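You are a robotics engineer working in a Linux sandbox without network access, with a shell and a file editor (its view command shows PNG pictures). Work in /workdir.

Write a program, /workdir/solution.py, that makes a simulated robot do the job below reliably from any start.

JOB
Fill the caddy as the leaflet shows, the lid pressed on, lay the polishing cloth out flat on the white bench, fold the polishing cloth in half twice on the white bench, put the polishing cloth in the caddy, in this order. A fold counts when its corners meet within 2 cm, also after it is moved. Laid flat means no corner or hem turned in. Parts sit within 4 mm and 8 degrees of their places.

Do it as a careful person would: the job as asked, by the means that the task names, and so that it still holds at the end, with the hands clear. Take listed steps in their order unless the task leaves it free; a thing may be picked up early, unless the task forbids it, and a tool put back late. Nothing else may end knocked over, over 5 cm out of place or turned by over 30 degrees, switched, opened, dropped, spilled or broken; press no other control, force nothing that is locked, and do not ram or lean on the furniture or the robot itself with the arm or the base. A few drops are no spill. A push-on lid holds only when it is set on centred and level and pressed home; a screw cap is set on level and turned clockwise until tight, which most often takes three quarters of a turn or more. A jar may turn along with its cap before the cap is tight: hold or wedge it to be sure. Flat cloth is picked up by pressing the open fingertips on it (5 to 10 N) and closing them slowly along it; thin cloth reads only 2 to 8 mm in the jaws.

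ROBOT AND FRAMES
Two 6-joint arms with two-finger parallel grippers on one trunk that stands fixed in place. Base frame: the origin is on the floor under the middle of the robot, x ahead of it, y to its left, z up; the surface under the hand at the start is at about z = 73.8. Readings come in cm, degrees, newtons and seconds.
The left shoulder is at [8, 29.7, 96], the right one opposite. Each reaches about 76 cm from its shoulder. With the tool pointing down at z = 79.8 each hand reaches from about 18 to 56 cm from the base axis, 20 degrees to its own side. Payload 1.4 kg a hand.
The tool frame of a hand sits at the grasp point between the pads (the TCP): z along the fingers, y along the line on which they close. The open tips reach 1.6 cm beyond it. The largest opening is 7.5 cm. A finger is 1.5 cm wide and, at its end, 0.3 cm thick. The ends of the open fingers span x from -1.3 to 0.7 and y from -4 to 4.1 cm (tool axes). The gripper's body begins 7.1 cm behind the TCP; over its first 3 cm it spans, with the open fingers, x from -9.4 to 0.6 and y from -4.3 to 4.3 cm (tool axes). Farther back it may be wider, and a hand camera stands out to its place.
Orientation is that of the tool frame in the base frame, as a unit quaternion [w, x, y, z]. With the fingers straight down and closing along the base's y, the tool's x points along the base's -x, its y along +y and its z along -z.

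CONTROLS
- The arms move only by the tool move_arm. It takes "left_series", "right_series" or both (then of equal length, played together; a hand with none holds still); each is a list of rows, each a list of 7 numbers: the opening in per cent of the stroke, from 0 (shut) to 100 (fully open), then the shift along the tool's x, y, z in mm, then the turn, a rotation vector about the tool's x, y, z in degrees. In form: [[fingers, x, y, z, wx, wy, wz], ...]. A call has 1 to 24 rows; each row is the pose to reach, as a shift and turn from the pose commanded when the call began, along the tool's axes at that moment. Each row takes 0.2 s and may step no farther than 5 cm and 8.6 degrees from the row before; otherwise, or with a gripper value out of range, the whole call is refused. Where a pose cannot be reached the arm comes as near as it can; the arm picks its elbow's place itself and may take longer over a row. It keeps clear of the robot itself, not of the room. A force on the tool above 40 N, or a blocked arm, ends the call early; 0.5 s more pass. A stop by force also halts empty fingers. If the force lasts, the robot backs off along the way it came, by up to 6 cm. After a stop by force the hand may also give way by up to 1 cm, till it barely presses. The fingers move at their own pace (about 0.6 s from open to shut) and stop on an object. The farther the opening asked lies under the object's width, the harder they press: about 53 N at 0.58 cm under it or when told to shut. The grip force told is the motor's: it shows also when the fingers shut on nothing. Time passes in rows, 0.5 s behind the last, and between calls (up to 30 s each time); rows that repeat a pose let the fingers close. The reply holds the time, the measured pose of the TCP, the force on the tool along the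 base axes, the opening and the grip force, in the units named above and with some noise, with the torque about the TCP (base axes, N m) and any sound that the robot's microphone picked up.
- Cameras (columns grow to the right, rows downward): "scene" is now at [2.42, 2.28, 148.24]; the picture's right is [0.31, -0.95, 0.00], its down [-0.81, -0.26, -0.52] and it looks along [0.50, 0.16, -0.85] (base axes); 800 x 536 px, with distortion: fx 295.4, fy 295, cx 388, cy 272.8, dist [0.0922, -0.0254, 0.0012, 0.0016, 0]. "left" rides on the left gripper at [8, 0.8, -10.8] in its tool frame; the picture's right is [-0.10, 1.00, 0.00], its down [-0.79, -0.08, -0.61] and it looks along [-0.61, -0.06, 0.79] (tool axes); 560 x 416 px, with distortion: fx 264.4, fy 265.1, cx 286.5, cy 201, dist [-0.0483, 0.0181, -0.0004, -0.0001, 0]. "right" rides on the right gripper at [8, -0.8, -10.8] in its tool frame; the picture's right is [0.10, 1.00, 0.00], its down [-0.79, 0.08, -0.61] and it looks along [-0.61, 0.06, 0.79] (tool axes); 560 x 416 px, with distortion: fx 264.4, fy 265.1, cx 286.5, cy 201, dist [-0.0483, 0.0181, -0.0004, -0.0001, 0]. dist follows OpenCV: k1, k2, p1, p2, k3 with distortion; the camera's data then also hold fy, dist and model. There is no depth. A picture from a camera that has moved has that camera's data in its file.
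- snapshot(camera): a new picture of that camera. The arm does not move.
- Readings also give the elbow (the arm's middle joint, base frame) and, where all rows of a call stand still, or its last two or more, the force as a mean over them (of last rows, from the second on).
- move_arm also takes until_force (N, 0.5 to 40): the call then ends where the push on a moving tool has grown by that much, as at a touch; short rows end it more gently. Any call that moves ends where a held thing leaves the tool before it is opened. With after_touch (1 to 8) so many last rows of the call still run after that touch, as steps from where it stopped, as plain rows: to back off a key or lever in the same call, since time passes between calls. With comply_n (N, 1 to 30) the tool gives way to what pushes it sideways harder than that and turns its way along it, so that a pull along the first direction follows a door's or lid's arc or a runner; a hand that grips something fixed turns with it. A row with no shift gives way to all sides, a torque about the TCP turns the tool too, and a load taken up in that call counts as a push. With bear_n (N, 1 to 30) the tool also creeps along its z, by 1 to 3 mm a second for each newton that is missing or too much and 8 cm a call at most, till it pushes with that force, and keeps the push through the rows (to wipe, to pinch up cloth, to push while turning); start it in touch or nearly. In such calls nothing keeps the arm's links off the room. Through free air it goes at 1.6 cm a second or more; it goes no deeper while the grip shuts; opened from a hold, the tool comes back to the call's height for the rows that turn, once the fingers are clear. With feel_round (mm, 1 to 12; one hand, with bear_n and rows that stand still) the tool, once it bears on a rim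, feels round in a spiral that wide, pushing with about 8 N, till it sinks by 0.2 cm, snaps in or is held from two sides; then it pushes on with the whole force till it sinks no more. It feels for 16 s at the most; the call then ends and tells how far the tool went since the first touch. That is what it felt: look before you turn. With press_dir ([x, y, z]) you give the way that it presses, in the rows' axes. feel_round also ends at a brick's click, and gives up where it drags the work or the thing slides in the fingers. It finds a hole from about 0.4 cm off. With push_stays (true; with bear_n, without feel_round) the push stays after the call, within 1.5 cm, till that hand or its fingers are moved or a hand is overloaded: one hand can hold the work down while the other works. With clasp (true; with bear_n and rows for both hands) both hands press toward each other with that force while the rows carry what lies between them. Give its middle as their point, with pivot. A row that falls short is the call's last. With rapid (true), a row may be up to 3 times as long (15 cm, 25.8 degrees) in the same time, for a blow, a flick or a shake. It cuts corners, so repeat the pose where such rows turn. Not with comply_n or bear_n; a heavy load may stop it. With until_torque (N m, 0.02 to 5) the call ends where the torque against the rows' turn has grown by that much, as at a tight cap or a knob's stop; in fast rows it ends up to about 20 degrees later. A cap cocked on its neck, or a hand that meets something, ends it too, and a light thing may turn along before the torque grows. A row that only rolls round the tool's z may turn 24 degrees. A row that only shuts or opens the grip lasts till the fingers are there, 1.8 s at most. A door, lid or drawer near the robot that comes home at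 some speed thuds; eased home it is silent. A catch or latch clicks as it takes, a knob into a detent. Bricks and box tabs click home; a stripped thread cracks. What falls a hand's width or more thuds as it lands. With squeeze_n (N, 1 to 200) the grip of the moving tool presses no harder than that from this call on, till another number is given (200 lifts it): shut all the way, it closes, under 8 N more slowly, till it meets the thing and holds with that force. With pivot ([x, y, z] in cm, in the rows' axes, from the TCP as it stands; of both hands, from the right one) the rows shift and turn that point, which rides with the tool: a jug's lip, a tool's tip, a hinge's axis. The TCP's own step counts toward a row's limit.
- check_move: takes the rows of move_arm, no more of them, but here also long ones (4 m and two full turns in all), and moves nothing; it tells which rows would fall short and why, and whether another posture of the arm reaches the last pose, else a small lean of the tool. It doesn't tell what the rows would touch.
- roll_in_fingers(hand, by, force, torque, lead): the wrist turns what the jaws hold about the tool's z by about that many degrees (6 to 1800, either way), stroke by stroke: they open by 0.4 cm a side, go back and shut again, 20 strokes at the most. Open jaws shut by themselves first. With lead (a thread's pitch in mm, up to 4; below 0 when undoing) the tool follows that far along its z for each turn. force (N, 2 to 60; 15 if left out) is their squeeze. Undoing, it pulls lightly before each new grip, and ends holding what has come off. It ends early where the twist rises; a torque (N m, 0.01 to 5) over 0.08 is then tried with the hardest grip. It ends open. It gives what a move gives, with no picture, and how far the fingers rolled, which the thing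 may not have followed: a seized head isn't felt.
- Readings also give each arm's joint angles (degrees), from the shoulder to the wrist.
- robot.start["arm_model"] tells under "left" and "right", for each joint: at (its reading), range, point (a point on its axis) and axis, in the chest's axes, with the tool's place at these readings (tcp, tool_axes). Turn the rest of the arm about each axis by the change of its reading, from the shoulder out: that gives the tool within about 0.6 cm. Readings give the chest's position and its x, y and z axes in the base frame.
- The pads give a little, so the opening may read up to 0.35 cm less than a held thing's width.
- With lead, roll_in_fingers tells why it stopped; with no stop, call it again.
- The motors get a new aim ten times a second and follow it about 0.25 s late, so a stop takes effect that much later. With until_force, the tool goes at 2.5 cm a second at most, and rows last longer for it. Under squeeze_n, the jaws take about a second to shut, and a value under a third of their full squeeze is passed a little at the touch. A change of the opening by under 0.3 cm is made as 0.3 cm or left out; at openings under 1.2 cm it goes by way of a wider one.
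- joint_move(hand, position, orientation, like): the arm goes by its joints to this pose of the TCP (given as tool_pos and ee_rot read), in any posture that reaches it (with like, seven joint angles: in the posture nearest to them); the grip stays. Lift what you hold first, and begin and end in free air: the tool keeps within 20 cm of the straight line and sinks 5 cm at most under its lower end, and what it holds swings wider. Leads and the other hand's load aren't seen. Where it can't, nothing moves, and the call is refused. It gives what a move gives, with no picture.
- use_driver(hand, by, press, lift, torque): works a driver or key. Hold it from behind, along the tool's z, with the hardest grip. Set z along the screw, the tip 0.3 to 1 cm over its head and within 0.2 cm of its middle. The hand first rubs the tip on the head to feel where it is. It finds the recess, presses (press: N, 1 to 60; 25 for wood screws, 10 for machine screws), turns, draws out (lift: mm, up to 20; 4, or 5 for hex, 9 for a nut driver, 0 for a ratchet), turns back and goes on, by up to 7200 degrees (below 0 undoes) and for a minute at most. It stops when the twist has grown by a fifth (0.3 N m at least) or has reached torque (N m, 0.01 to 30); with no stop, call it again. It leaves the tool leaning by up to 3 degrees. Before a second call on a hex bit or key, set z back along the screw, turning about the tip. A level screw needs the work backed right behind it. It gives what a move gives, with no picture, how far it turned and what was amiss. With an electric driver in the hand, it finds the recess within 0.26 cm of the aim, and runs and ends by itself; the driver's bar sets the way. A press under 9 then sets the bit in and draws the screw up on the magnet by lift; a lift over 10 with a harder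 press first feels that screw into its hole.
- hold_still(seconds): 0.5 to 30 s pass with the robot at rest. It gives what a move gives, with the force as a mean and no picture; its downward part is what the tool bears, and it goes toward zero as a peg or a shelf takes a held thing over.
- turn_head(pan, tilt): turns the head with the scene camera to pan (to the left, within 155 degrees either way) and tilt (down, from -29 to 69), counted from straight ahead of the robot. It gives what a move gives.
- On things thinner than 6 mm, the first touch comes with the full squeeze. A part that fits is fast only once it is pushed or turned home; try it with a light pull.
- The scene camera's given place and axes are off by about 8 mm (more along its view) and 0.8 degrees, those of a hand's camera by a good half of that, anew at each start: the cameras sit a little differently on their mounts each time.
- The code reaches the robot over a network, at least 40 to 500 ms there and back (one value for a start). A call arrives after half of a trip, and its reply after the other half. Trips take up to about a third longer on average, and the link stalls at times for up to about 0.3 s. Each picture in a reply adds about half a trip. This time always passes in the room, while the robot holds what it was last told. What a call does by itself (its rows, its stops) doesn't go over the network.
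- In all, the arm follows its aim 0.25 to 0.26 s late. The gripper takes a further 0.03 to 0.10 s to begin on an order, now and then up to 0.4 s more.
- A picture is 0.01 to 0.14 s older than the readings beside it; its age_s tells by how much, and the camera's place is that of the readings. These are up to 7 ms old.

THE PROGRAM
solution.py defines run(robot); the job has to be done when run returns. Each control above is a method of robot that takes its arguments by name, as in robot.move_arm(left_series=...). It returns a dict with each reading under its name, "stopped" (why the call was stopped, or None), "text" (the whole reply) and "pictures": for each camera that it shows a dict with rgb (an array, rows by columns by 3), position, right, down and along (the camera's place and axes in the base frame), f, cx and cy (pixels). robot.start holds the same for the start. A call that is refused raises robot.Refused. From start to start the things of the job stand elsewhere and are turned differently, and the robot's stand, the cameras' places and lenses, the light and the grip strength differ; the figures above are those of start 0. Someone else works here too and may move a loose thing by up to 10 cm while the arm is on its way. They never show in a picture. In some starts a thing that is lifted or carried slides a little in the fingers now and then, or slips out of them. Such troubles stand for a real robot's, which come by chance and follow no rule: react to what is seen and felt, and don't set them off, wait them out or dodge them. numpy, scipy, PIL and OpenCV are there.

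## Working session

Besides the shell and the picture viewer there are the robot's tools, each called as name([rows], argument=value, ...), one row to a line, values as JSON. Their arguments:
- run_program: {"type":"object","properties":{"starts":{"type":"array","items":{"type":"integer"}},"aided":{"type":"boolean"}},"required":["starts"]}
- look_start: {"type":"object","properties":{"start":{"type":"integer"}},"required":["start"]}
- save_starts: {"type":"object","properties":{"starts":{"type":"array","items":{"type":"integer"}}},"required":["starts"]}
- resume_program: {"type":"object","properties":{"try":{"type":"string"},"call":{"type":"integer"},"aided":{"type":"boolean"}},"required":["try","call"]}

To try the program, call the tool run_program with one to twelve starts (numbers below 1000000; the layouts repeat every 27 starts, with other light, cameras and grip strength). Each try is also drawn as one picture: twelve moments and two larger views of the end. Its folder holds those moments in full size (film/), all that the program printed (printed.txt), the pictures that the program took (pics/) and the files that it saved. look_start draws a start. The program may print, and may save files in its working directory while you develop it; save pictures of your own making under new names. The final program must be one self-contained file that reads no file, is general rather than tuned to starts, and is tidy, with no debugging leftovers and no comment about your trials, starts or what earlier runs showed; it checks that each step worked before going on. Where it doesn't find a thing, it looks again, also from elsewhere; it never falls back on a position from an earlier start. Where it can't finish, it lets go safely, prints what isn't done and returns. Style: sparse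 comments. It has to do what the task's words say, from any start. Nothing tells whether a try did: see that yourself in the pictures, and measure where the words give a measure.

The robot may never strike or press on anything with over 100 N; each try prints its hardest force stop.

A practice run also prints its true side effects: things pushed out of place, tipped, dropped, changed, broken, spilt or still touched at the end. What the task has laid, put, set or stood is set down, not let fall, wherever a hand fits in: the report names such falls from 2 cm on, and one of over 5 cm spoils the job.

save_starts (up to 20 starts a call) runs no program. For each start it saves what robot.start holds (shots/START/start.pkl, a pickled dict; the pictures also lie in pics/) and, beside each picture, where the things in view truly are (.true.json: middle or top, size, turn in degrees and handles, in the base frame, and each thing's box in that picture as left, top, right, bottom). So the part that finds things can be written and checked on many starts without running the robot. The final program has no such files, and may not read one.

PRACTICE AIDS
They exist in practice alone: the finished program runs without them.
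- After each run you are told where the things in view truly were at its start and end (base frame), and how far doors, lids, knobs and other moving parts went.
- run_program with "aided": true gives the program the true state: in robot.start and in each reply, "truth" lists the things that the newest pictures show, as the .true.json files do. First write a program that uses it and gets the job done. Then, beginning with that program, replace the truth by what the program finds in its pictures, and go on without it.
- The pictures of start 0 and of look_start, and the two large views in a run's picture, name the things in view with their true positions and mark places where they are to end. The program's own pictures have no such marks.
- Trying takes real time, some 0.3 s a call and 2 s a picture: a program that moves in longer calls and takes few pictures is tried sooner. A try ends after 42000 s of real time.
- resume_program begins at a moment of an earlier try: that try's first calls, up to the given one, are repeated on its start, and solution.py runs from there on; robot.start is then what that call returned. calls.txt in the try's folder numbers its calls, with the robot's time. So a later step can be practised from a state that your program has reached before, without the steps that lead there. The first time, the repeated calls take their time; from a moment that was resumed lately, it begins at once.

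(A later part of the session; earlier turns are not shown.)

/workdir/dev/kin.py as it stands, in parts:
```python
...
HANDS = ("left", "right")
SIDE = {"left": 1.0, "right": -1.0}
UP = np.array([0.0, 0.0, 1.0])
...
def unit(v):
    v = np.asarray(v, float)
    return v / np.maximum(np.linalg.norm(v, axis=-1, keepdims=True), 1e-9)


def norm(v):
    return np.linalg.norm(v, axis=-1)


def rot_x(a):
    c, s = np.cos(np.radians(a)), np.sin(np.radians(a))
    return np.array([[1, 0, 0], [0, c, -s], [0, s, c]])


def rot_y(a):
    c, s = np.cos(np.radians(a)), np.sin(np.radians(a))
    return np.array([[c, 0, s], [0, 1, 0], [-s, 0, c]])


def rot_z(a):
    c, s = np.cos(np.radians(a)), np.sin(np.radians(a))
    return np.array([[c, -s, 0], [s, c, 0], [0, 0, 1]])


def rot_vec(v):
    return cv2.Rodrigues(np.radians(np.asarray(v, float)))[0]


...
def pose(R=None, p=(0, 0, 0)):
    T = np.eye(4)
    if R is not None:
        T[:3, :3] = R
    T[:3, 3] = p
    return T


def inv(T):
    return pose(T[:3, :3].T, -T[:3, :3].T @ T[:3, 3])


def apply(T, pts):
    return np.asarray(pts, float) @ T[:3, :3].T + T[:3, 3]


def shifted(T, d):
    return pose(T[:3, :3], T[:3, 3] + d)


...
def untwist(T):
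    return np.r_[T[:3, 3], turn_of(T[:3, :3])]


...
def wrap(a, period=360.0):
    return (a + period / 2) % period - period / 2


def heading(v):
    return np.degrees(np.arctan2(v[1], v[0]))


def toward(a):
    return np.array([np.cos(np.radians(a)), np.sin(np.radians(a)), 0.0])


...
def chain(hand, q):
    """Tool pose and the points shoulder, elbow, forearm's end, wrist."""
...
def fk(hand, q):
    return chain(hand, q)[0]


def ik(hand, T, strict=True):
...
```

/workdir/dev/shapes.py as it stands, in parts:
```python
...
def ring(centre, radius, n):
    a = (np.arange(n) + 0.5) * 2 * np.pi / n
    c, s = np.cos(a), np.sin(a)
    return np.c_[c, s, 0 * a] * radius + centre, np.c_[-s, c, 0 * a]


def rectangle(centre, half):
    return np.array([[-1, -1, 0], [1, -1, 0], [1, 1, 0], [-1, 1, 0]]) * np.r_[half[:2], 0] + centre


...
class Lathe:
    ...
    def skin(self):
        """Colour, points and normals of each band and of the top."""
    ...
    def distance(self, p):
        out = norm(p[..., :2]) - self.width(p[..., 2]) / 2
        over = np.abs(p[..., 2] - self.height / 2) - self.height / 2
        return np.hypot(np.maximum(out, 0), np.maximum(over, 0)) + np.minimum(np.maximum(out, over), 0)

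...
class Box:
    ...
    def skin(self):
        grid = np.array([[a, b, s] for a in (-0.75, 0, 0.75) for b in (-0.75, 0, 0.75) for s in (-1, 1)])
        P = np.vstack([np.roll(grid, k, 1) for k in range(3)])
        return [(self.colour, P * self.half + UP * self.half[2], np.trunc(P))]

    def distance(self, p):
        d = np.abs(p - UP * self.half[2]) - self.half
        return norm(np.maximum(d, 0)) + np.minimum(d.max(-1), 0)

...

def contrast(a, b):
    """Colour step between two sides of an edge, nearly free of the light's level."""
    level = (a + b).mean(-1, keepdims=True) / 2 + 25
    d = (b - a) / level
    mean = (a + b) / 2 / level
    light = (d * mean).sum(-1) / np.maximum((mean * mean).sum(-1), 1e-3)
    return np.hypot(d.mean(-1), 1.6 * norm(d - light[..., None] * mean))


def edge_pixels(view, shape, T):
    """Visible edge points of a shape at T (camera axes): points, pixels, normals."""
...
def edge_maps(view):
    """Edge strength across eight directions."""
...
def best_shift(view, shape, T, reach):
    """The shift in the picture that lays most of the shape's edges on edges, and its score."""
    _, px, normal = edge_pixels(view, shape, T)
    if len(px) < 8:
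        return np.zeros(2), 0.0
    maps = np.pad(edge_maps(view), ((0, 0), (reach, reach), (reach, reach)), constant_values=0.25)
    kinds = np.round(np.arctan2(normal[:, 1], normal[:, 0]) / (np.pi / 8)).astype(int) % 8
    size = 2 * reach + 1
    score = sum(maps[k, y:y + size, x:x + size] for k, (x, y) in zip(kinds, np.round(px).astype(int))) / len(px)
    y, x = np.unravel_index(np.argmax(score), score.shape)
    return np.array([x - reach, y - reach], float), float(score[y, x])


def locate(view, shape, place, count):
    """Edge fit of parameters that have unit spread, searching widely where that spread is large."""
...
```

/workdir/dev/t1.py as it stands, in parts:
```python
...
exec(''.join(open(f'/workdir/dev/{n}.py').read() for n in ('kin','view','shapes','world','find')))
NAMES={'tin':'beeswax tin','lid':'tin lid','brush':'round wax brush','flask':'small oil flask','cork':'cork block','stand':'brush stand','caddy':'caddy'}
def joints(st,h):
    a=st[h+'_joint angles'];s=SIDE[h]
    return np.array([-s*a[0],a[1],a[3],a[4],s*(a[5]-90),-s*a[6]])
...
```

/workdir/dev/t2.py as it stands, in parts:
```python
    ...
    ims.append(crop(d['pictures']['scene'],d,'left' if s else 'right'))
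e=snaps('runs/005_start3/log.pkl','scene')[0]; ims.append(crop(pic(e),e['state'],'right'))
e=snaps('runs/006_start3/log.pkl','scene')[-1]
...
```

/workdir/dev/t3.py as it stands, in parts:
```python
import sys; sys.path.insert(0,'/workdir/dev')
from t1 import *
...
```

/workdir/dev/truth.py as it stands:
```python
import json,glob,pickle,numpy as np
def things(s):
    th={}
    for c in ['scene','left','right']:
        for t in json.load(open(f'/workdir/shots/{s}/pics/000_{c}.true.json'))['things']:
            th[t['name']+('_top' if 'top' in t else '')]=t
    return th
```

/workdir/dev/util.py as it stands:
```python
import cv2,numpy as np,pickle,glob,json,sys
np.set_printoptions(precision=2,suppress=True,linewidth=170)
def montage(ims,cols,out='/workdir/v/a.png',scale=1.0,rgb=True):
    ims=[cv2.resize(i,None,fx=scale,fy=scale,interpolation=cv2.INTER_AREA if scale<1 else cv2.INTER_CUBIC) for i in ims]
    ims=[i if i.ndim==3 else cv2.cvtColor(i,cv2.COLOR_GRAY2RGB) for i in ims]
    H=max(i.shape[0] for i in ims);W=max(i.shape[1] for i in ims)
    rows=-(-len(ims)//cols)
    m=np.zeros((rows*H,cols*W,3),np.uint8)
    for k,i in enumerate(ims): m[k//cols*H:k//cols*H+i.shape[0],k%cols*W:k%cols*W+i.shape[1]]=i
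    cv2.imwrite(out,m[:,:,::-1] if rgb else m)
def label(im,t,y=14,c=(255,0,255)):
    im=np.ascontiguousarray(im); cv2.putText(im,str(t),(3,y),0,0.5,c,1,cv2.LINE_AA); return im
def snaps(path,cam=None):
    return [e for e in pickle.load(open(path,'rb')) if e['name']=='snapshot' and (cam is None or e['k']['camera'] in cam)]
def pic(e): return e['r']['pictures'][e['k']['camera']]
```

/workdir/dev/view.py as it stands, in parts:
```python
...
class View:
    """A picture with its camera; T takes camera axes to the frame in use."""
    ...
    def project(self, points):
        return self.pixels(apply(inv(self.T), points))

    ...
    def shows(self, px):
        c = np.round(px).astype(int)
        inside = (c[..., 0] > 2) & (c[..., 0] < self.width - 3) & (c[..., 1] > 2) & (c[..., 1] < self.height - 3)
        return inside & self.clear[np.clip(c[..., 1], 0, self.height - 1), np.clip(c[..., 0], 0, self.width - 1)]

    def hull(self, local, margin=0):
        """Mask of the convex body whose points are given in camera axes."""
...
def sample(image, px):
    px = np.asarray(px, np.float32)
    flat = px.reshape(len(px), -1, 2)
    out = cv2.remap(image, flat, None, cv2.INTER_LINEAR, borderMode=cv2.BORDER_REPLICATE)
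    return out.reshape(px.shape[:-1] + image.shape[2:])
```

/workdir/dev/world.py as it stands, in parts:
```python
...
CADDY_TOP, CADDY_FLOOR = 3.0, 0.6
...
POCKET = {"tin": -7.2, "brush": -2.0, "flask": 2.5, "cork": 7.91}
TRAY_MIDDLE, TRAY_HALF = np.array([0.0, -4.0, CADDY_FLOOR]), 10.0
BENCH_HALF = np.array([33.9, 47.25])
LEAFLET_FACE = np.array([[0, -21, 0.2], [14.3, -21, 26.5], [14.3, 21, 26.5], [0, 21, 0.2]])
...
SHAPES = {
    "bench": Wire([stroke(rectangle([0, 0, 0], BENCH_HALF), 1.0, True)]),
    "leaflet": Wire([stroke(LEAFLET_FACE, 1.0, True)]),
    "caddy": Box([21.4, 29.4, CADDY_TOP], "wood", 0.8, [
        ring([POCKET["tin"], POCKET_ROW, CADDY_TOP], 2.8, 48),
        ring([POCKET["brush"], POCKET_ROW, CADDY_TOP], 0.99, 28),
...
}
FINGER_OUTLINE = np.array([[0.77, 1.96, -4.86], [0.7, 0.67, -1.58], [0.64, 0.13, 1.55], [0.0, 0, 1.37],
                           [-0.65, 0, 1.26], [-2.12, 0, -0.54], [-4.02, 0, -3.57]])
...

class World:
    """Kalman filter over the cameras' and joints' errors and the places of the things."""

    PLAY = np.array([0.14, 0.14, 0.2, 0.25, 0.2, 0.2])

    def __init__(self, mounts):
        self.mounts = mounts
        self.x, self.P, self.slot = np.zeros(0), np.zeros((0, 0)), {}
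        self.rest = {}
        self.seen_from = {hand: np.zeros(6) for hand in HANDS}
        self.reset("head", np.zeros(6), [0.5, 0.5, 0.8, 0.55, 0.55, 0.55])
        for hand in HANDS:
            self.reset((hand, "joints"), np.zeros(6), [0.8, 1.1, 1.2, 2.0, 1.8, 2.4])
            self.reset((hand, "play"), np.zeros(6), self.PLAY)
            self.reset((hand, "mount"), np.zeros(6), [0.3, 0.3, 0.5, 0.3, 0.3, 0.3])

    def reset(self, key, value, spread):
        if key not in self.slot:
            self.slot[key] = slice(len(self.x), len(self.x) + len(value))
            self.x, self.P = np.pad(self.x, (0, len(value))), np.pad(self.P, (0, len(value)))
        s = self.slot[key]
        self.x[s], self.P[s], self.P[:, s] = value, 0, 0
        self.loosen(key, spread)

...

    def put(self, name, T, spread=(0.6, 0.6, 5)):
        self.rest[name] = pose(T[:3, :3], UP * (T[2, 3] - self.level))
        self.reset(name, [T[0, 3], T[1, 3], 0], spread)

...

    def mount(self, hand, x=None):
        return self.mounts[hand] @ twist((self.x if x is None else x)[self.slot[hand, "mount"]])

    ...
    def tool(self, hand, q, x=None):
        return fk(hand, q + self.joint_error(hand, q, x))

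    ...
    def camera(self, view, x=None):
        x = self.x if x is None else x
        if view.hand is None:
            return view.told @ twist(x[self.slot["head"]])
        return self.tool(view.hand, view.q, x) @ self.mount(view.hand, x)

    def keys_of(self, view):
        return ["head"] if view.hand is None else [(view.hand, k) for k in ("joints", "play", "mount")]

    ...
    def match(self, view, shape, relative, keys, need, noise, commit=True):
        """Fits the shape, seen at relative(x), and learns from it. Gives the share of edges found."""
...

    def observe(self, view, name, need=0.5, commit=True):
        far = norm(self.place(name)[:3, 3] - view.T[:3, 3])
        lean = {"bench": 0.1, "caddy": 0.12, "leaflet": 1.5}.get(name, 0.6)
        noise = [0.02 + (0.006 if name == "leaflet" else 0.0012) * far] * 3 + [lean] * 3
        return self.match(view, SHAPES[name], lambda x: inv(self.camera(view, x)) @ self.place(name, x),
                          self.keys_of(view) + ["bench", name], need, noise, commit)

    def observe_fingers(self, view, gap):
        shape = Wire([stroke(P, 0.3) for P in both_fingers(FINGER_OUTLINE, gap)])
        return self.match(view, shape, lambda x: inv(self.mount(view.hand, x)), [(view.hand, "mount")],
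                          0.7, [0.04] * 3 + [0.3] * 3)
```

```bash
cd /workdir && python - <<'E'
import re
s=open('dev/world.py').read()
s=s.replace("BENCH_HALF = np.array([33.9, 47.25])","BENCH_HALF = np.array([34.8, 48.2])")
a=s.index("FINGER_OUTLINE");b=s.index("class World")
s=s[:a].rstrip()+"\n\n\n"+s[b:]
a=s.index("    def put(");b=s.index("    def mount(")
s=s[:a]+'''    def put(self, name, T, spread=(0.6, 0.6, 0, 0, 0, 5), on=None):
        """Notes a thing at T; it rests on the bench, or goes with another thing or a hand."""
        self.on[name] = on
        self.rest[name] = inv(self.carrier(on, self.x)) @ T
        self.reset(name, np.zeros(6), spread)

    def forget(self, name):
        self.rest.pop(name, None)
        self.on.pop(name, None)

    def riders(self, carrier):
        return [name for name, on in self.on.items() if on == carrier]

    @property
    def level(self):
        return self.x[self.slot["bench"]][3]

    def carrier(self, on, x):
        if on in HANDS:
            return self.tool(on, self.q[on], x)
        return self.place(on, x) if on else pose(p=UP * x[self.slot["bench"]][3])

    def place(self, name, x=None):
        x = self.x if x is None else x
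        a = x[self.slot[name]]
        if name == "bench":
            return pose(rot_z(a[2]), a[[0, 1, 3]])
        rest = self.rest[name]
        return self.carrier(self.on[name], x) @ pose(rot_vec(a[3:]) @ rest[:3, :3], rest[:3, 3] + a[:3])

'''+s[b:]
s=s.replace("""        self.rest = {}
        self.seen_from""","""        self.rest, self.on, self.q = {}, {}, {}
        self.seen_from""")
a=s.index("    def observe(");b=s.index("    def observe_fingers(")
s=s[:a]+'''    def observe(self, view, name, need=0.5, commit=True):
        far = norm(self.place(name)[:3, 3] - view.T[:3, 3])
        on = self.on.get(name)
        lean = {"bench": 0.1, "caddy": 0.12, "leaflet": 1.5}.get(name, 0.2 if on else 0.6)
        noise = [0.02 + (0.006 if name == "leaflet" else 0.0012) * far] * 3 + [lean] * 3
        shape = Sunk(SHAPES[name], CADDY_TOP - CADDY_FLOOR) if on == "caddy" and name in POCKET else SHAPES[name]
        keys = self.keys_of(view) + ["bench", name] + ["caddy"] * (on == "caddy")
        return self.match(view, shape, lambda x: inv(self.camera(view, x)) @ self.place(name, x),
                          keys, need, noise, commit)

'''+s[b:]
open('dev/world.py','w').write(s)
s=open('dev/shapes.py').read()
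s=s.replace('''def contrast(a, b):''','''class Sunk:
    """The part of a shape that stands out of a pocket."""

    def __init__(self, shape, depth):
        self.shape, self.depth = shape, depth

    def edges(self, eye):
        P, D = self.shape.edges(eye)
        return P[P[:, 2] > self.depth], D[P[:, 2] > self.depth]


def contrast(a, b):''')
open('dev/shapes.py','w').write(s)
E
cat > dev/body.py <<'E'


# ---------------------------------------------------------------- the robot's body

STROKE = 7.5
FINGER_OUTLINE = np.array([[0.77, 1.96, -4.86], [0.7, 0.67, -1.58], [0.64, 0.13, 1.55], [0.0, 0, 1.37],
                           [-0.65, 0, 1.26], [-2.12, 0, -0.54], [-4.02, 0, -3.57]])
FINGER_BODY = np.array([[x, y, z] for z, far, thick in (
    (1.4, -0.65, 0.3), (0.6, -1.25, 0.4), (-0.3, -2.0, 0.5), (-1.3, -2.6, 0.7), (-2.4, -3.3, 1.05),
    (-3.6, -4.05, 1.5), (-5.2, -5.1, 2.15), (-7.1, -6.2, 2.3))
    for x in np.linspace(0.72, far, 3 if z > -2 else 5) for y in (0, thick)])
FINGER_SLIDE = np.vstack([rectangle([-4.3, 0.3, z], [5.1, 2.2]) for z in (-6.8, -9.5)])
PALM = np.array([[x, y, z] for x in np.linspace(-9.4, 0.7, 6) for y in np.linspace(-4.3, 4.3, 5)
                 for z in (-6.9, -10.2) if z > -8 or abs(y) > 4])
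SHELF = Box([23.5, 81, 4])
SHELF_AT = np.array([3.5, 0, 85.6])
BALL = unit([[a, b, c] for a in (-1, 0, 1) for b in (-1, 0, 1) for c in (-1, 0, 1) if a or b or c])


def both_fingers(points, gap):
    return [(points + [0, gap / 2, 0]) * [1, s, 1] for s in (1, -1)]


def gripper_parts(gap):
    return both_fingers(FINGER_BODY, gap) + both_fingers(FINGER_SLIDE, gap) + [PALM]


def tip_drop(R, gap=0.0):
    """How far the lowest point of the fingers lies below the TCP."""
    return -(np.vstack(both_fingers(FINGER_OUTLINE[2:], gap)) @ R[2, :3]).min()


def limbs(hand, q):
    """Upper arm, elbow, forearm, wrist, motor, camera stalk and camera as (end, end, radius)."""
    T, (shoulder, elbow, fore, wrist) = chain(hand, q)
    bend = elbow + rot_z(q[0]) @ rot_y(q[1] + q[2] - 90) @ [5, 0, 5.5]
    motor, foot, lens = apply(T, [[-4.4, 0, -11], [-2, 0, -12.5], [8.6, 0.8 * SIDE[hand], -11.6]])
    return [(shoulder, elbow, 4.2), (elbow, bend, 5.4), (bend, fore, 4.6), (fore, wrist, 4.8),
            (wrist, motor, 3.4), (foot, lens, 0.8), (lens, lens, 1.6)]


def limb_balls(hand, q):
    a, b, radius = (np.array(v) for v in zip(*limbs(hand, q)))
    t = np.linspace(0, 1, 5)[:, None]
    return (a[:, None] + t * (b - a)[:, None]).reshape(-1, 3), np.repeat(radius, len(t))


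class Trouble(Exception):
    pass


class Arms:
    """Drives the soft joints, which friction makes trail their orders by SLACK."""

    SLACK = np.array([0.26, 0.82, 0.54, 0.5, 0.48, 0.38])

    def __init__(self, robot):
        self.robot = robot
        self.q = {}
        self.read(robot.start)
        self.order = dict(self.q)
        self.doubt = {hand: np.full(6, 4.0) for hand in HANDS}
        self.grip = {hand: self.gap(hand) if self.state[hand + "_finger_force"] < 5 else 0.0 for hand in HANDS}

    def read(self, reply):
        if "left_tool_pos" in reply:
            self.state = reply
            for hand in HANDS:
                R = Rotation.from_quat(np.roll(reply[hand + "_ee_rot"], -1)).as_matrix()
                self.q[hand] = ik(hand, pose(R, reply[hand + "_tool_pos"]), False)
        return reply

    def gap(self, hand):
        return self.state[hand + "_finger_gap"]

    def play(self, orders, **options):
        """Plays each hand's (joint orders, opening) rows together. Gives why they ended early, if so."""
        rows = {hand: [(self.order[hand], self.grip[hand])] for hand in orders}
        for k in range(max(map(len, orders.values()))):
            goal = {hand: series[min(k, len(series) - 1)] for hand, series in orders.items()}
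            steps = [untwist(inv(fk(hand, rows[hand][-1][0])) @ fk(hand, goal[hand][0])) for hand in orders]
            count = int(max(max(norm(d[:3]) / 4.5, norm(d[3:]) / 8.0) for d in steps)) + 1
            for hand, (q, grip) in goal.items():
                rows[hand] += [(between, grip) for between in np.linspace(rows[hand][-1][0], q, count + 1)[1:]]
        for first in range(1, max(map(len, rows.values())), 24):
            series = {}
            for hand in orders:
                back = inv(fk(hand, self.order[hand]))
                part = rows[hand][first:first + 24]
                series[hand + "_series"] = [
                    np.r_[np.clip(100 * grip / STROKE, 0, 100), untwist(back @ fk(hand, q)) * np.repeat([10, 1], 3)].tolist()
                    for q, grip in part]
                self.order[hand], self.grip[hand] = part[-1]
            reply = self.read(self.robot.move_arm(**series, **options))
            why = reply["stopped"] or next((f"short: {v}" for k, v in reply.items() if "out of reach" in k), None)
            if why or "bear_n" in options:
                for hand in orders:
                    self.order[hand], self.doubt[hand] = self.q[hand], np.full(6, 4.0)
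                return why
        return None

    def follow(self, paths, free=True, **options):
        """Makes the joints themselves follow the rows; in free air it learns where the orders stand."""
        orders, moved = {}, {}
        for hand, path in paths.items():
            at = self.q[hand]
            lead = np.clip(self.order[hand] - at, -self.SLACK, self.SLACK)
            orders[hand], moved[hand] = [], np.zeros(6, bool)
            for q, grip in path:
                going = np.abs(q - at) > 0.04
                lead = np.where(going, np.sign(q - at) * self.SLACK, lead)
                at = np.where(going, q, at)
                moved[hand] |= going
                orders[hand].append((at + lead, grip))
        why = self.play(orders, **options)
        if free and not why:
            for hand, path in paths.items():
                gain = moved[hand] * self.doubt[hand] / (self.doubt[hand] + 0.08)
                self.order[hand] = self.order[hand] + gain * (self.q[hand] - path[-1][0])
                self.doubt[hand] = self.doubt[hand] * (1 - gain) + 0.006
        dbg("follow", self, paths, why)
        return why
E
cat > dev/find.py <<'E'


# ---------------------------------------------------------------- finding things

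def ramp(v, a, b):
    return np.clip((v - a) / (b - a), 0, 1)


def plane_grid(T, half, cell):
    a, b = (np.arange(-h, h + 1e-6, cell) for h in half)
    return apply(T, np.stack([*np.meshgrid(a, b, indexing="ij"), np.zeros((len(a), len(b)))], -1))


def find_bench(view, level):
    """The place (x, y, yaw) of a bright rectangle of the bench's size."""
    bright = np.log(view.smooth.min(2) + 10)
    ahead = heading(view.T[:3, 2])
    deep, wide = np.round(BENCH_HALF).astype(int)
    px = view.project(plane_grid(pose(rot_z(ahead), toward(ahead) * 52 + UP * level), (16, 40), 1.0))
    white = np.percentile(sample(bright, px)[view.shows(px)], 75)
    best = (-np.inf, None)
    for yaw in ahead + np.arange(-36, 37, 1.5):
        grid = plane_grid(pose(rot_z(yaw), toward(ahead) * 62 + UP * level), (80, 95), 1.0)
        px = view.project(grid)
        seen = ndimage.binary_erosion(view.shows(px), iterations=2) * (90 / norm(grid - view.T[:3, 3])) ** 2
        flat = np.minimum(sample(bright, px) - white, 0)
        pale = (2 * ramp(flat, -1.0, -0.2) - 1) * seen
        score = 2 * ndimage.uniform_filter(pale, (2 * deep, 2 * wide), mode="constant")
        for axis, (half, other) in enumerate(((deep, wide), (wide, deep))):
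            rise = np.clip(np.roll(flat, -2, axis) - np.roll(flat, 2, axis), -0.9, 0.9) * seen
            rise = ndimage.uniform_filter1d(rise, 2 * other, 1 - axis, mode="constant")
            rise = ndimage.uniform_filter1d(rise, 3, axis)
            score = score + np.roll(rise, half, axis) - np.roll(rise, -half, axis)
        score, grid = score[deep:-deep, wide:-wide], grid[deep:-deep, wide:-wide]
        at = np.unravel_index(np.argmax(score), score.shape)
        if score[at] > best[0]:
            best = (score[at], [*grid[at][:2], yaw])
    return best[1]


def bench_white(view, bench):
    """The bare bench's colour in a picture, or None where too little of it shows."""
    px = view.project(plane_grid(bench @ pose(p=[-12, 0, 0]), (21, 45), 1.5)).reshape(-1, 2)
    colours = sample(view.smooth, px)[view.shows(px)]
    colours = colours[colours.min(1) > 0.72 * colours.max(1)]
    if len(colours) < 40:
        return None
    least = colours.min(1)
    low, high = np.percentile(least, [60, 92])
    return colours[(least >= low) & (least <= high)].mean(0)


def colour_maps(view):
    """How much each pixel looks like each colour, judged against the bench's white."""
    if not hasattr(view, "colours"):
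        r, g, b = cv2.split(np.log((view.smooth + 6) / (view.white + 6).astype(np.float32)))
        red, gold, light = r - g, g - b, np.maximum(r, g)
        warm = red + gold
        view.colours = {
            "green": ramp(red, -0.06, -0.17),
            "yellow": ramp(gold - red, 0.15, 0.3) * ramp(red, -0.08, 0) * ramp(light, -0.4, -0.1),
            "cloth": ramp(gold - 1.2 * red, 0.15, 0.45) * ramp(red, -0.06, 0.02),
            "red": ramp(red - 0.8 * gold, 0.06, 0.2),
            "brown": ramp(red, 0.03, 0.13) * ramp(light, -0.35, -0.6),
            "black": ramp(light, -0.4, -0.75) * ramp(np.abs(warm), 0.35, 0.2),
            "wood": ramp(red, 0.03, 0.1) * ramp(warm, 0.12, 0.27) * ramp(gold - 1.5 * red, 0.3, 0.15),
            "olive": ramp(warm, 0.08, 0.2) * ramp(red, -0.02, 0.04) * ramp(light, -0.1, -0.3),
            "pale": ramp(light, -0.6, -0.3) * ramp(np.abs(red), 0.16, 0.08),
            "bristle": ramp(light, -0.5, -0.2) * ramp(np.abs(warm - 0.16), 0.25, 0.08),
        }
    return view.colours


def resting(name, fallen):
    """The poses in which a thing may rest over the origin."""
    shape = SHAPES[name]
    if not fallen:
        return [pose(rot_z(a)) for a in ([0] if isinstance(shape, Lathe) else range(0, 180, 6 if name == "caddy" else 20))]
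    if isinstance(shape, Box):
        sides = [(rot_y(90), shape.half[0]), (rot_x(90), shape.half[1])]
    else:
        (foot, _), (belly, z) = shape.profile[0], shape.profile[np.argmax(shape.profile[:, 0])]
        rise = (belly - foot) / z if z > 1 else 0.0
        sides = [(rot_y(90 - np.degrees(rise)), foot + rise * shape.height / 2)]
    return [pose(rot_z(a) @ R, UP * z) @ pose(p=-UP * shape.height / 2)
            for R, z in sides for a in range(0, 360 // len(sides), 15)]


def likely_places(view, name, bench, fallen=False, count=4):
    """Poses at which the picture has a thing's colours, with other colours round them."""
    shape, maps = SHAPES[name], colour_maps(view)
    cell = 1.5 if name == "caddy" else 0.8 if fallen or isinstance(shape, Box) else 0.5
    grid = plane_grid(bench @ pose(p=[-7, 0, 0]), BENCH_HALF - [7, 0], cell)
    main = max(shape.skin(), key=lambda band: band[0] not in ("pale", "bristle"))[0]
    px = view.project(grid + UP * min(shape.height / 4, 1.0))
    near = cv2.dilate(cv2.blur(maps[main] * view.clear, (3, 3)), np.ones((25, 25), np.uint8))
    spots = grid[(sample(near, px) > 0.5) & (np.abs(px - view.centre) < 1.1 * view.centre).all(-1)]
    found = []
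    for rest in resting(name, fallen) if len(spots) else []:
        shares, sights = [], []
        for colour, P, N in shape.skin():
            P = spots[:, None] + apply(rest, P)
            px = view.project(P)
            facing = ramp((unit(view.T[:3, 3] - P) * (N @ rest[:3, :3].T)).sum(-1), 0.1, 0.5)
            weight = facing * view.shows(px)
            shares.append(((sample(maps[colour], px) * weight).sum(1) + 0.3) / (weight.sum(1) + 0.5))
            sights.append([weight.sum(1), facing.sum(1)])
        seen, whole = np.sum(sights, 0)
        px = view.project(spots[:, None] + apply(rest, shape.corners))
        ways = ring([0, 0, 0], 1, 12)[0][:, :2]
        outer = np.take_along_axis(px, np.argmax(px @ ways.T, 1)[..., None], 1)
        margin = (0.7 + 0.08 * shape.radius) * view.focal[0] / norm(spots - view.T[:3, 3])
        outer = outer + ways * margin[:, None, None]
        outer = np.concatenate([outer, (outer + np.roll(outer, 1, 1)) / 2], 1)
        spill = (sample(maps[main], outer) * view.shows(outer)).mean(1)
        score = np.prod(shares, 0) ** (1 / len(shares)) * (1 - spill) * ramp(seen / (whole + 1e-6), 0.2, 0.7)
        found += [(score[k], shifted(rest, spots[k]), spots[k]) for k in np.argsort(-score)[:400] if score[k] > 0.3]
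    best = []
    for entry in sorted(found, key=lambda e: -e[0]):
        if len(best) < count and all(norm(entry[2] - other[2]) > max(shape.radius, 2.0) for other in best):
            best.append(entry)
    return [entry[:2] for entry in best]


def find_thing(view, name, bench, taken=(), fallen=False):
    """The best pose of a thing on the bench by colours and edges, away from taken spots, and its score."""
    shape, back = SHAPES[name], inv(view.T)
    spread = np.array([1.2, 1.2, 4.0] if name == "caddy" else [0.5, 0.5, 14.0])
    best = (0.0, None)
    for colour, T in likely_places(view, name, bench, fallen, 2 if name == "caddy" else 4):
        middle = apply(T, UP * shape.height / 2)
        if any(SHAPES[other].distance(apply(inv(at), middle)) < 0 for other, at in taken):
            continue
        for turn in {"caddy": (0, 180), "cork": (0, 45, 90, 135), "stand": (0, 30, 60)}.get(name, (0,)):
            def place(y):
                dx, dy, spin = y[:3] * spread
                moved = middle + [dx, dy, 0] + unit(middle - view.T[:3, 3]) * 0.7 * y[3]
                return pose(rot_z(turn + spin), moved) @ shifted(T, -middle)

            fit = locate(view, shape, lambda y: back @ place(y), 4)
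            if fit is not None and fit.support[0] * colour ** 0.5 > best[0]:
                best = (fit.support[0] * colour ** 0.5, place(fit.x * [1, 1, 1, 0]))
    return best


def find_leaflet(view, bench):
    P, D = SHAPES["leaflet"].edges(None)
    spots = plane_grid(bench @ pose(p=[12, 0, 0]), (11, 28), 0.8).reshape(-1, 3)
    maps, best = edge_maps(view), (0.0, None)
    for turn in range(-24, 25, 3):
        R = bench[:3, :3] @ rot_z(turn)
        px = view.project(spots[:, None] + P @ R.T)
        along = view.project(spots[:, None] + (P + 0.1 * D) @ R.T) - px
        kind = np.round(np.arctan2(along[..., 0], -along[..., 1]) / (np.pi / 8)).astype(int) % 8
        c = np.clip(np.round(px).astype(int), 0, [view.width - 1, view.height - 1])
        score = maps[kind, c[..., 1], c[..., 0]].mean(1)
        if score.max() > best[0]:
            best = (score.max(), pose(R, spots[np.argmax(score)]))
    return best
E
cat > dev/lib.py <<'E'
import sys,time,os; sys.path.insert(0,'/workdir/dev')
from util import *
from truth import things
MODS=[m for m in ('kin','view','shapes','body','world','find','rig','parts','cloth','job') if os.path.exists(f'/workdir/dev/{m}.py')]
def dbg(*a,**k): pass
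for m in MODS: exec(compile(open(f'/workdir/dev/{m}.py').read(),f'/workdir/dev/{m}.py','exec'))
NAMES={'tin':'beeswax tin','lid':'tin lid','brush':'round wax brush','flask':'small oil flask','cork':'cork block','stand':'brush stand','caddy':'caddy'}
def joints(st,h):
    a=st[h+'_joint angles'];s=SIDE[h]
    return np.array([-s*a[0],a[1],a[3],a[4],s*(a[5]-90),-s*a[6]])
def mask_robot(v,st):
    B=inv(v.T);m=v.hull(apply(B,SHELF.corners+SHELF_AT),3)
    for h in HANDS:
        q=joints(st,h)
        for a,b,r in limbs(h,q): m|=v.hull(apply(B,np.vstack([a+BALL*(r+.7),b+BALL*(r+.7)])),3)
        for P in gripper_parts(7.5): m|=v.hull(apply(B@fk(h,q),P),5)
    v.clear=~m
def draw(v,shape,T,im,c=(255,0,255)):
    _,px,_=edge_pixels(v,shape,T)
    for p in np.round(px).astype(int): im[p[1],p[0]]=c
E
cat > dev/t4.py <<'E'
from lib import *
cases=[]
for f in sorted(glob.glob('runs/00[57]*/log.pkl')):
    e=snaps(f,'scene')[0];cases.append((f[5:16],pic(e),e['state'],e['truth']))
for f in sorted(glob.glob('shots/*/start.pkl'))[:int(sys.argv[1])]:
    s=int(f.split('/')[1]);d=pickle.load(open(f,'rb'));cases.append((s,d['pictures']['scene'],d,things(s)))
good={};tm={}
for nm,p,st,th in cases:
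    v=View(p);v.hand=None;mask_robot(v,st);w=World({});tb=th['white bench_top']
    w.reset('bench',[*tb['top'][:2],tb['yaw']+90,tb['top'][2]],[.1,.1,.3,.1]);w.observe(v,'bench');B=w.place('bench')
    v.white=bench_white(v,B);out=''
    t=time.time();sc,T=find_leaflet(v,B);tm.setdefault('leaflet',[]).append(time.time()-t);good.setdefault('leaflet',[]).append(sc)
    if 'leaflet' in th and norm(apply(T,[7.15,0,0])[:2]-th['leaflet']['centre'][:2])>2.5: out+=' leaflet %.2f %s'%(sc,apply(T,[7.15,0,0])[:2]-th['leaflet']['centre'][:2])
    taken=[]
    for n in ['caddy','tin','lid','brush','flask','cork','stand']:
        t=time.time();sc,T=find_thing(v,n,B,taken);tm.setdefault(n,[]).append(time.time()-t)
        tr=th.get(NAMES[n])
        if not tr: continue
        TT=pose(rot_z(tr['yaw']),[*tr['centre'][:2],w.level]);vis=v.shows(v.project(apply(TT,SHAPES[n].corners))).mean()
        err=norm(T[:2,3]-TT[:2,3]) if T is not None else 99
        ye=abs(wrap(heading(T[:3,0])-tr['yaw'],{'caddy':360,'cork':180,'stand':90}.get(n,1))) if T is not None else 0
        if err<1.2 and ye<12:
            taken.append((n,T))
            if vis==1: good.setdefault(n,[]).append(sc)
        elif vis>.8 or sc>.45: out+=' %s(vis %.1f sc %.2f e %.1f y %.0f)'%(n,vis,sc,err,ye)
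    if out: print(nm,out)
for n in good: print(n,len(good[n]),np.percentile(good[n],[0,10,50]),'%.2fs'%np.mean(tm[n]))
E
python dev/t4.py 56
```

```text
007_start23  caddy(vis 1.0 sc 0.94 e 1.4 y 0) flask(vis 1.0 sc 0.27 e 35.8 y 0)
007_start26  cork(vis 0.0 sc 0.49 e 26.7 y 78) stand(vis 0.0 sc 0.51 e 10.9 y 15)
0  stand(vis 0.0 sc 0.49 e 25.2 y 3)
10  cork(vis 0.0 sc 0.71 e 29.3 y 30)
11  caddy(vis 0.5 sc 0.73 e 5.6 y 90) stand(vis 0.5 sc 0.53 e 27.0 y 9)
12  flask(vis 1.0 sc 0.67 e 1.3 y 0)
16  stand(vis 0.0 sc 0.53 e 29.4 y 36)
17  lid(vis 1.0 sc 0.31 e 3.2 y 0) flask(vis 0.2 sc 0.58 e 2.0 y 0)
18  cork(vis 0.2 sc 0.54 e 11.9 y 60) stand(vis 0.5 sc 0.46 e 15.8 y 17)
20  stand(vis 0.5 sc 0.50 e 28.8 y 39)
22  caddy(vis 0.6 sc 0.71 e 3.0 y 0) tin(vis 1.0 sc 0.69 e 2.4 y 0) brush(vis 1.0 sc 0.87 e 2.2 y 0) flask(vis 1.0 sc 0.84 e 1.9 y 0) cork(vis 0.4 sc 0.67 e 34.1 y 64) stand(vis 1.0 sc 0.45 e 6.8 y 3)
23  leaflet 0.60 [-2.8   0.78] flask(vis 1.0 sc 0.34 e 44.6 y 0) stand(vis 0.5 sc 0.55 e 25.1 y 8)
25  stand(vis 1.0 sc 0.52 e 32.3 y 12)
26  cork(vis 0.0 sc 0.49 e 40.7 y 3) stand(vis 0.0 sc 0.52 e 10.9 y 14)
27  flask(vis 1.0 sc 0.92 e 1.3 y 0)
29  stand(vis 0.1 sc 0.48 e 24.3 y 11)
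3  cork(vis 0.2 sc 0.76 e 31.3 y 74) stand(vis 0.0 sc 0.61 e 27.5 y 0)
31  brush(vis 0.3 sc 0.48 e 25.1 y 0)
37  cork(vis 0.0 sc 0.77 e 29.3 y 26)
38  lid(vis 1.0 sc 0.88 e 1.6 y 0) brush(vis 1.0 sc 0.82 e 1.7 y 0) flask(vis 1.0 sc 0.83 e 1.5 y 0) cork(vis 1.0 sc 0.97 e 1.4 y 1) stand(vis 1.0 sc 0.89 e 1.7 y 0)
39  tin(vis 0.6 sc 0.89 e 1.4 y 0) lid(vis 0.0 sc 0.55 e 28.8 y 0) brush(vis 1.0 sc 0.80 e 2.2 y 0) flask(vis 1.0 sc 0.69 e 1.3 y 0) cork(vis 1.0 sc 0.93 e 1.4 y 2) stand(vis 0.5 sc 0.47 e 26.7 y 5)
4  stand(vis 0.5 sc 0.61 e 20.3 y 5)
44  stand(vis 0.1 sc 0.59 e 27.4 y 35)
5  stand(vis 0.4 sc 0.51 e 44.2 y 24)
50  leaflet 0.48 [  4.94 -11.69] tin(vis 1.0 sc 0.81 e 2.6 y 0) lid(vis 1.0 sc 0.95 e 2.5 y 0) brush(vis 1.0 sc 0.90 e 3.6 y 0) flask(vis 1.0 sc 0.48 e 2.2 y 0) cork(vis 1.0 sc 0.87 e 3.1 y 2) stand(vis 0.5 sc 0.57 e 25.2 y 9)
52  tin(vis 0.7 sc 0.60 e 1.4 y 0) lid(vis 1.0 sc 0.93 e 1.6 y 0) brush(vis 0.0 sc 0.72 e 1.5 y 0) cork(vis 1.0 sc 0.89 e 1.4 y 6) stand(vis 0.5 sc 0.64 e 12.5 y 9)
53  stand(vis 0.5 sc 0.47 e 26.5 y 10)
6  cork(vis 0.0 sc 0.78 e 29.9 y 40)
7  stand(vis 0.0 sc 0.51 e 25.3 y 1)
72  tin(vis 1.0 sc 0.83 e 1.5 y 0) brush(vis 1.0 sc 0.85 e 1.6 y 0) flask(vis 1.0 sc 0.85 e 1.5 y 0) cork(vis 1.0 sc 0.94 e 1.6 y 3) stand(vis 0.5 sc 0.89 e 1.6 y 2)
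79  stand(vis 1.0 sc 0.60 e 31.9 y 5)
8  cork(vis 0.5 sc 0.54 e 23.3 y 0)
leaflet 64 [0.48 0.53 0.63] 0.59s
caddy 7 [0.84 0.89 0.94] 0.36s
tin 37 [0.64 0.7  0.83] 0.06s
lid 43 [0.86 0.9  0.94] 0.08s
brush 46 [0.56 0.78 0.83] 0.09s
flask 39 [0.63 0.75 0.86] 0.26s
cork 40 [0.79 0.83 0.88] 0.45s
stand 21 [0.81 0.82 0.87] 0.39s
```

```bash
cd /workdir && cat > dev/t5.py <<'E'
from lib import *
ims=[]
for f in ['runs/007_start17/log.pkl','runs/005_start3/log.pkl','runs/007_start23/log.pkl']:
    e=snaps(f,'scene')[0];v=View(pic(e));v.hand=None;mask_robot(v,e['state']);w=World({})
    th=e['truth'];tb=th['white bench_top']
    w.reset('bench',[*tb['top'][:2],tb['yaw']+90,tb['top'][2]],[.03,.03,.3,.03])
    for n in ['caddy','tin','lid','cork','flask','brush']:
        N=NAMES[n];w.put(n,pose(rot_z(th[N]['yaw']),[*th[N]['centre'][:2],w.level]),(.05,.05,0,0,0,.3));w.observe(v,n)
    B=w.place('bench');v.white=bench_white(v,B)
    z=np.arange(3,-8,-.5);P=np.array([[[-34.8,y,zz] for y in range(-20,20,2)] for zz in z])
    print(sample(v.smooth,v.project(apply(B,P))).mean((1,2)).astype(int))
    c=v.project(w.place('flask')[:3,3]+UP*4).astype(int);sl=np.s_[c[1]-25:c[1]+25,c[0]-25:c[0]+25]
    M=colour_maps(v)
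    ims+=[v.rgb[sl]]+[np.uint8(M[k][sl]*255) for k in ('brown','pale','black')]
    print(likely_places(v,'flask',B)[0][0])
montage(ims,6,scale=4)
E
python dev/t5.py
```

```text
[219 219 219 219 220 220 207 158 125 120 121 114  80  42  30  31  33  35  36  37  37  38]
0.8218279232059058
[174 174 175 175 173 164 142 111  83  67  60  55  50  45  41  40  39  39  39  39  39  39]
0.8116209271298683
[127 126 123 121 119 116 111 104  98  95  95  96  97  98  99  99  99  99  99  99 100 100]
0.5039932099207001
```

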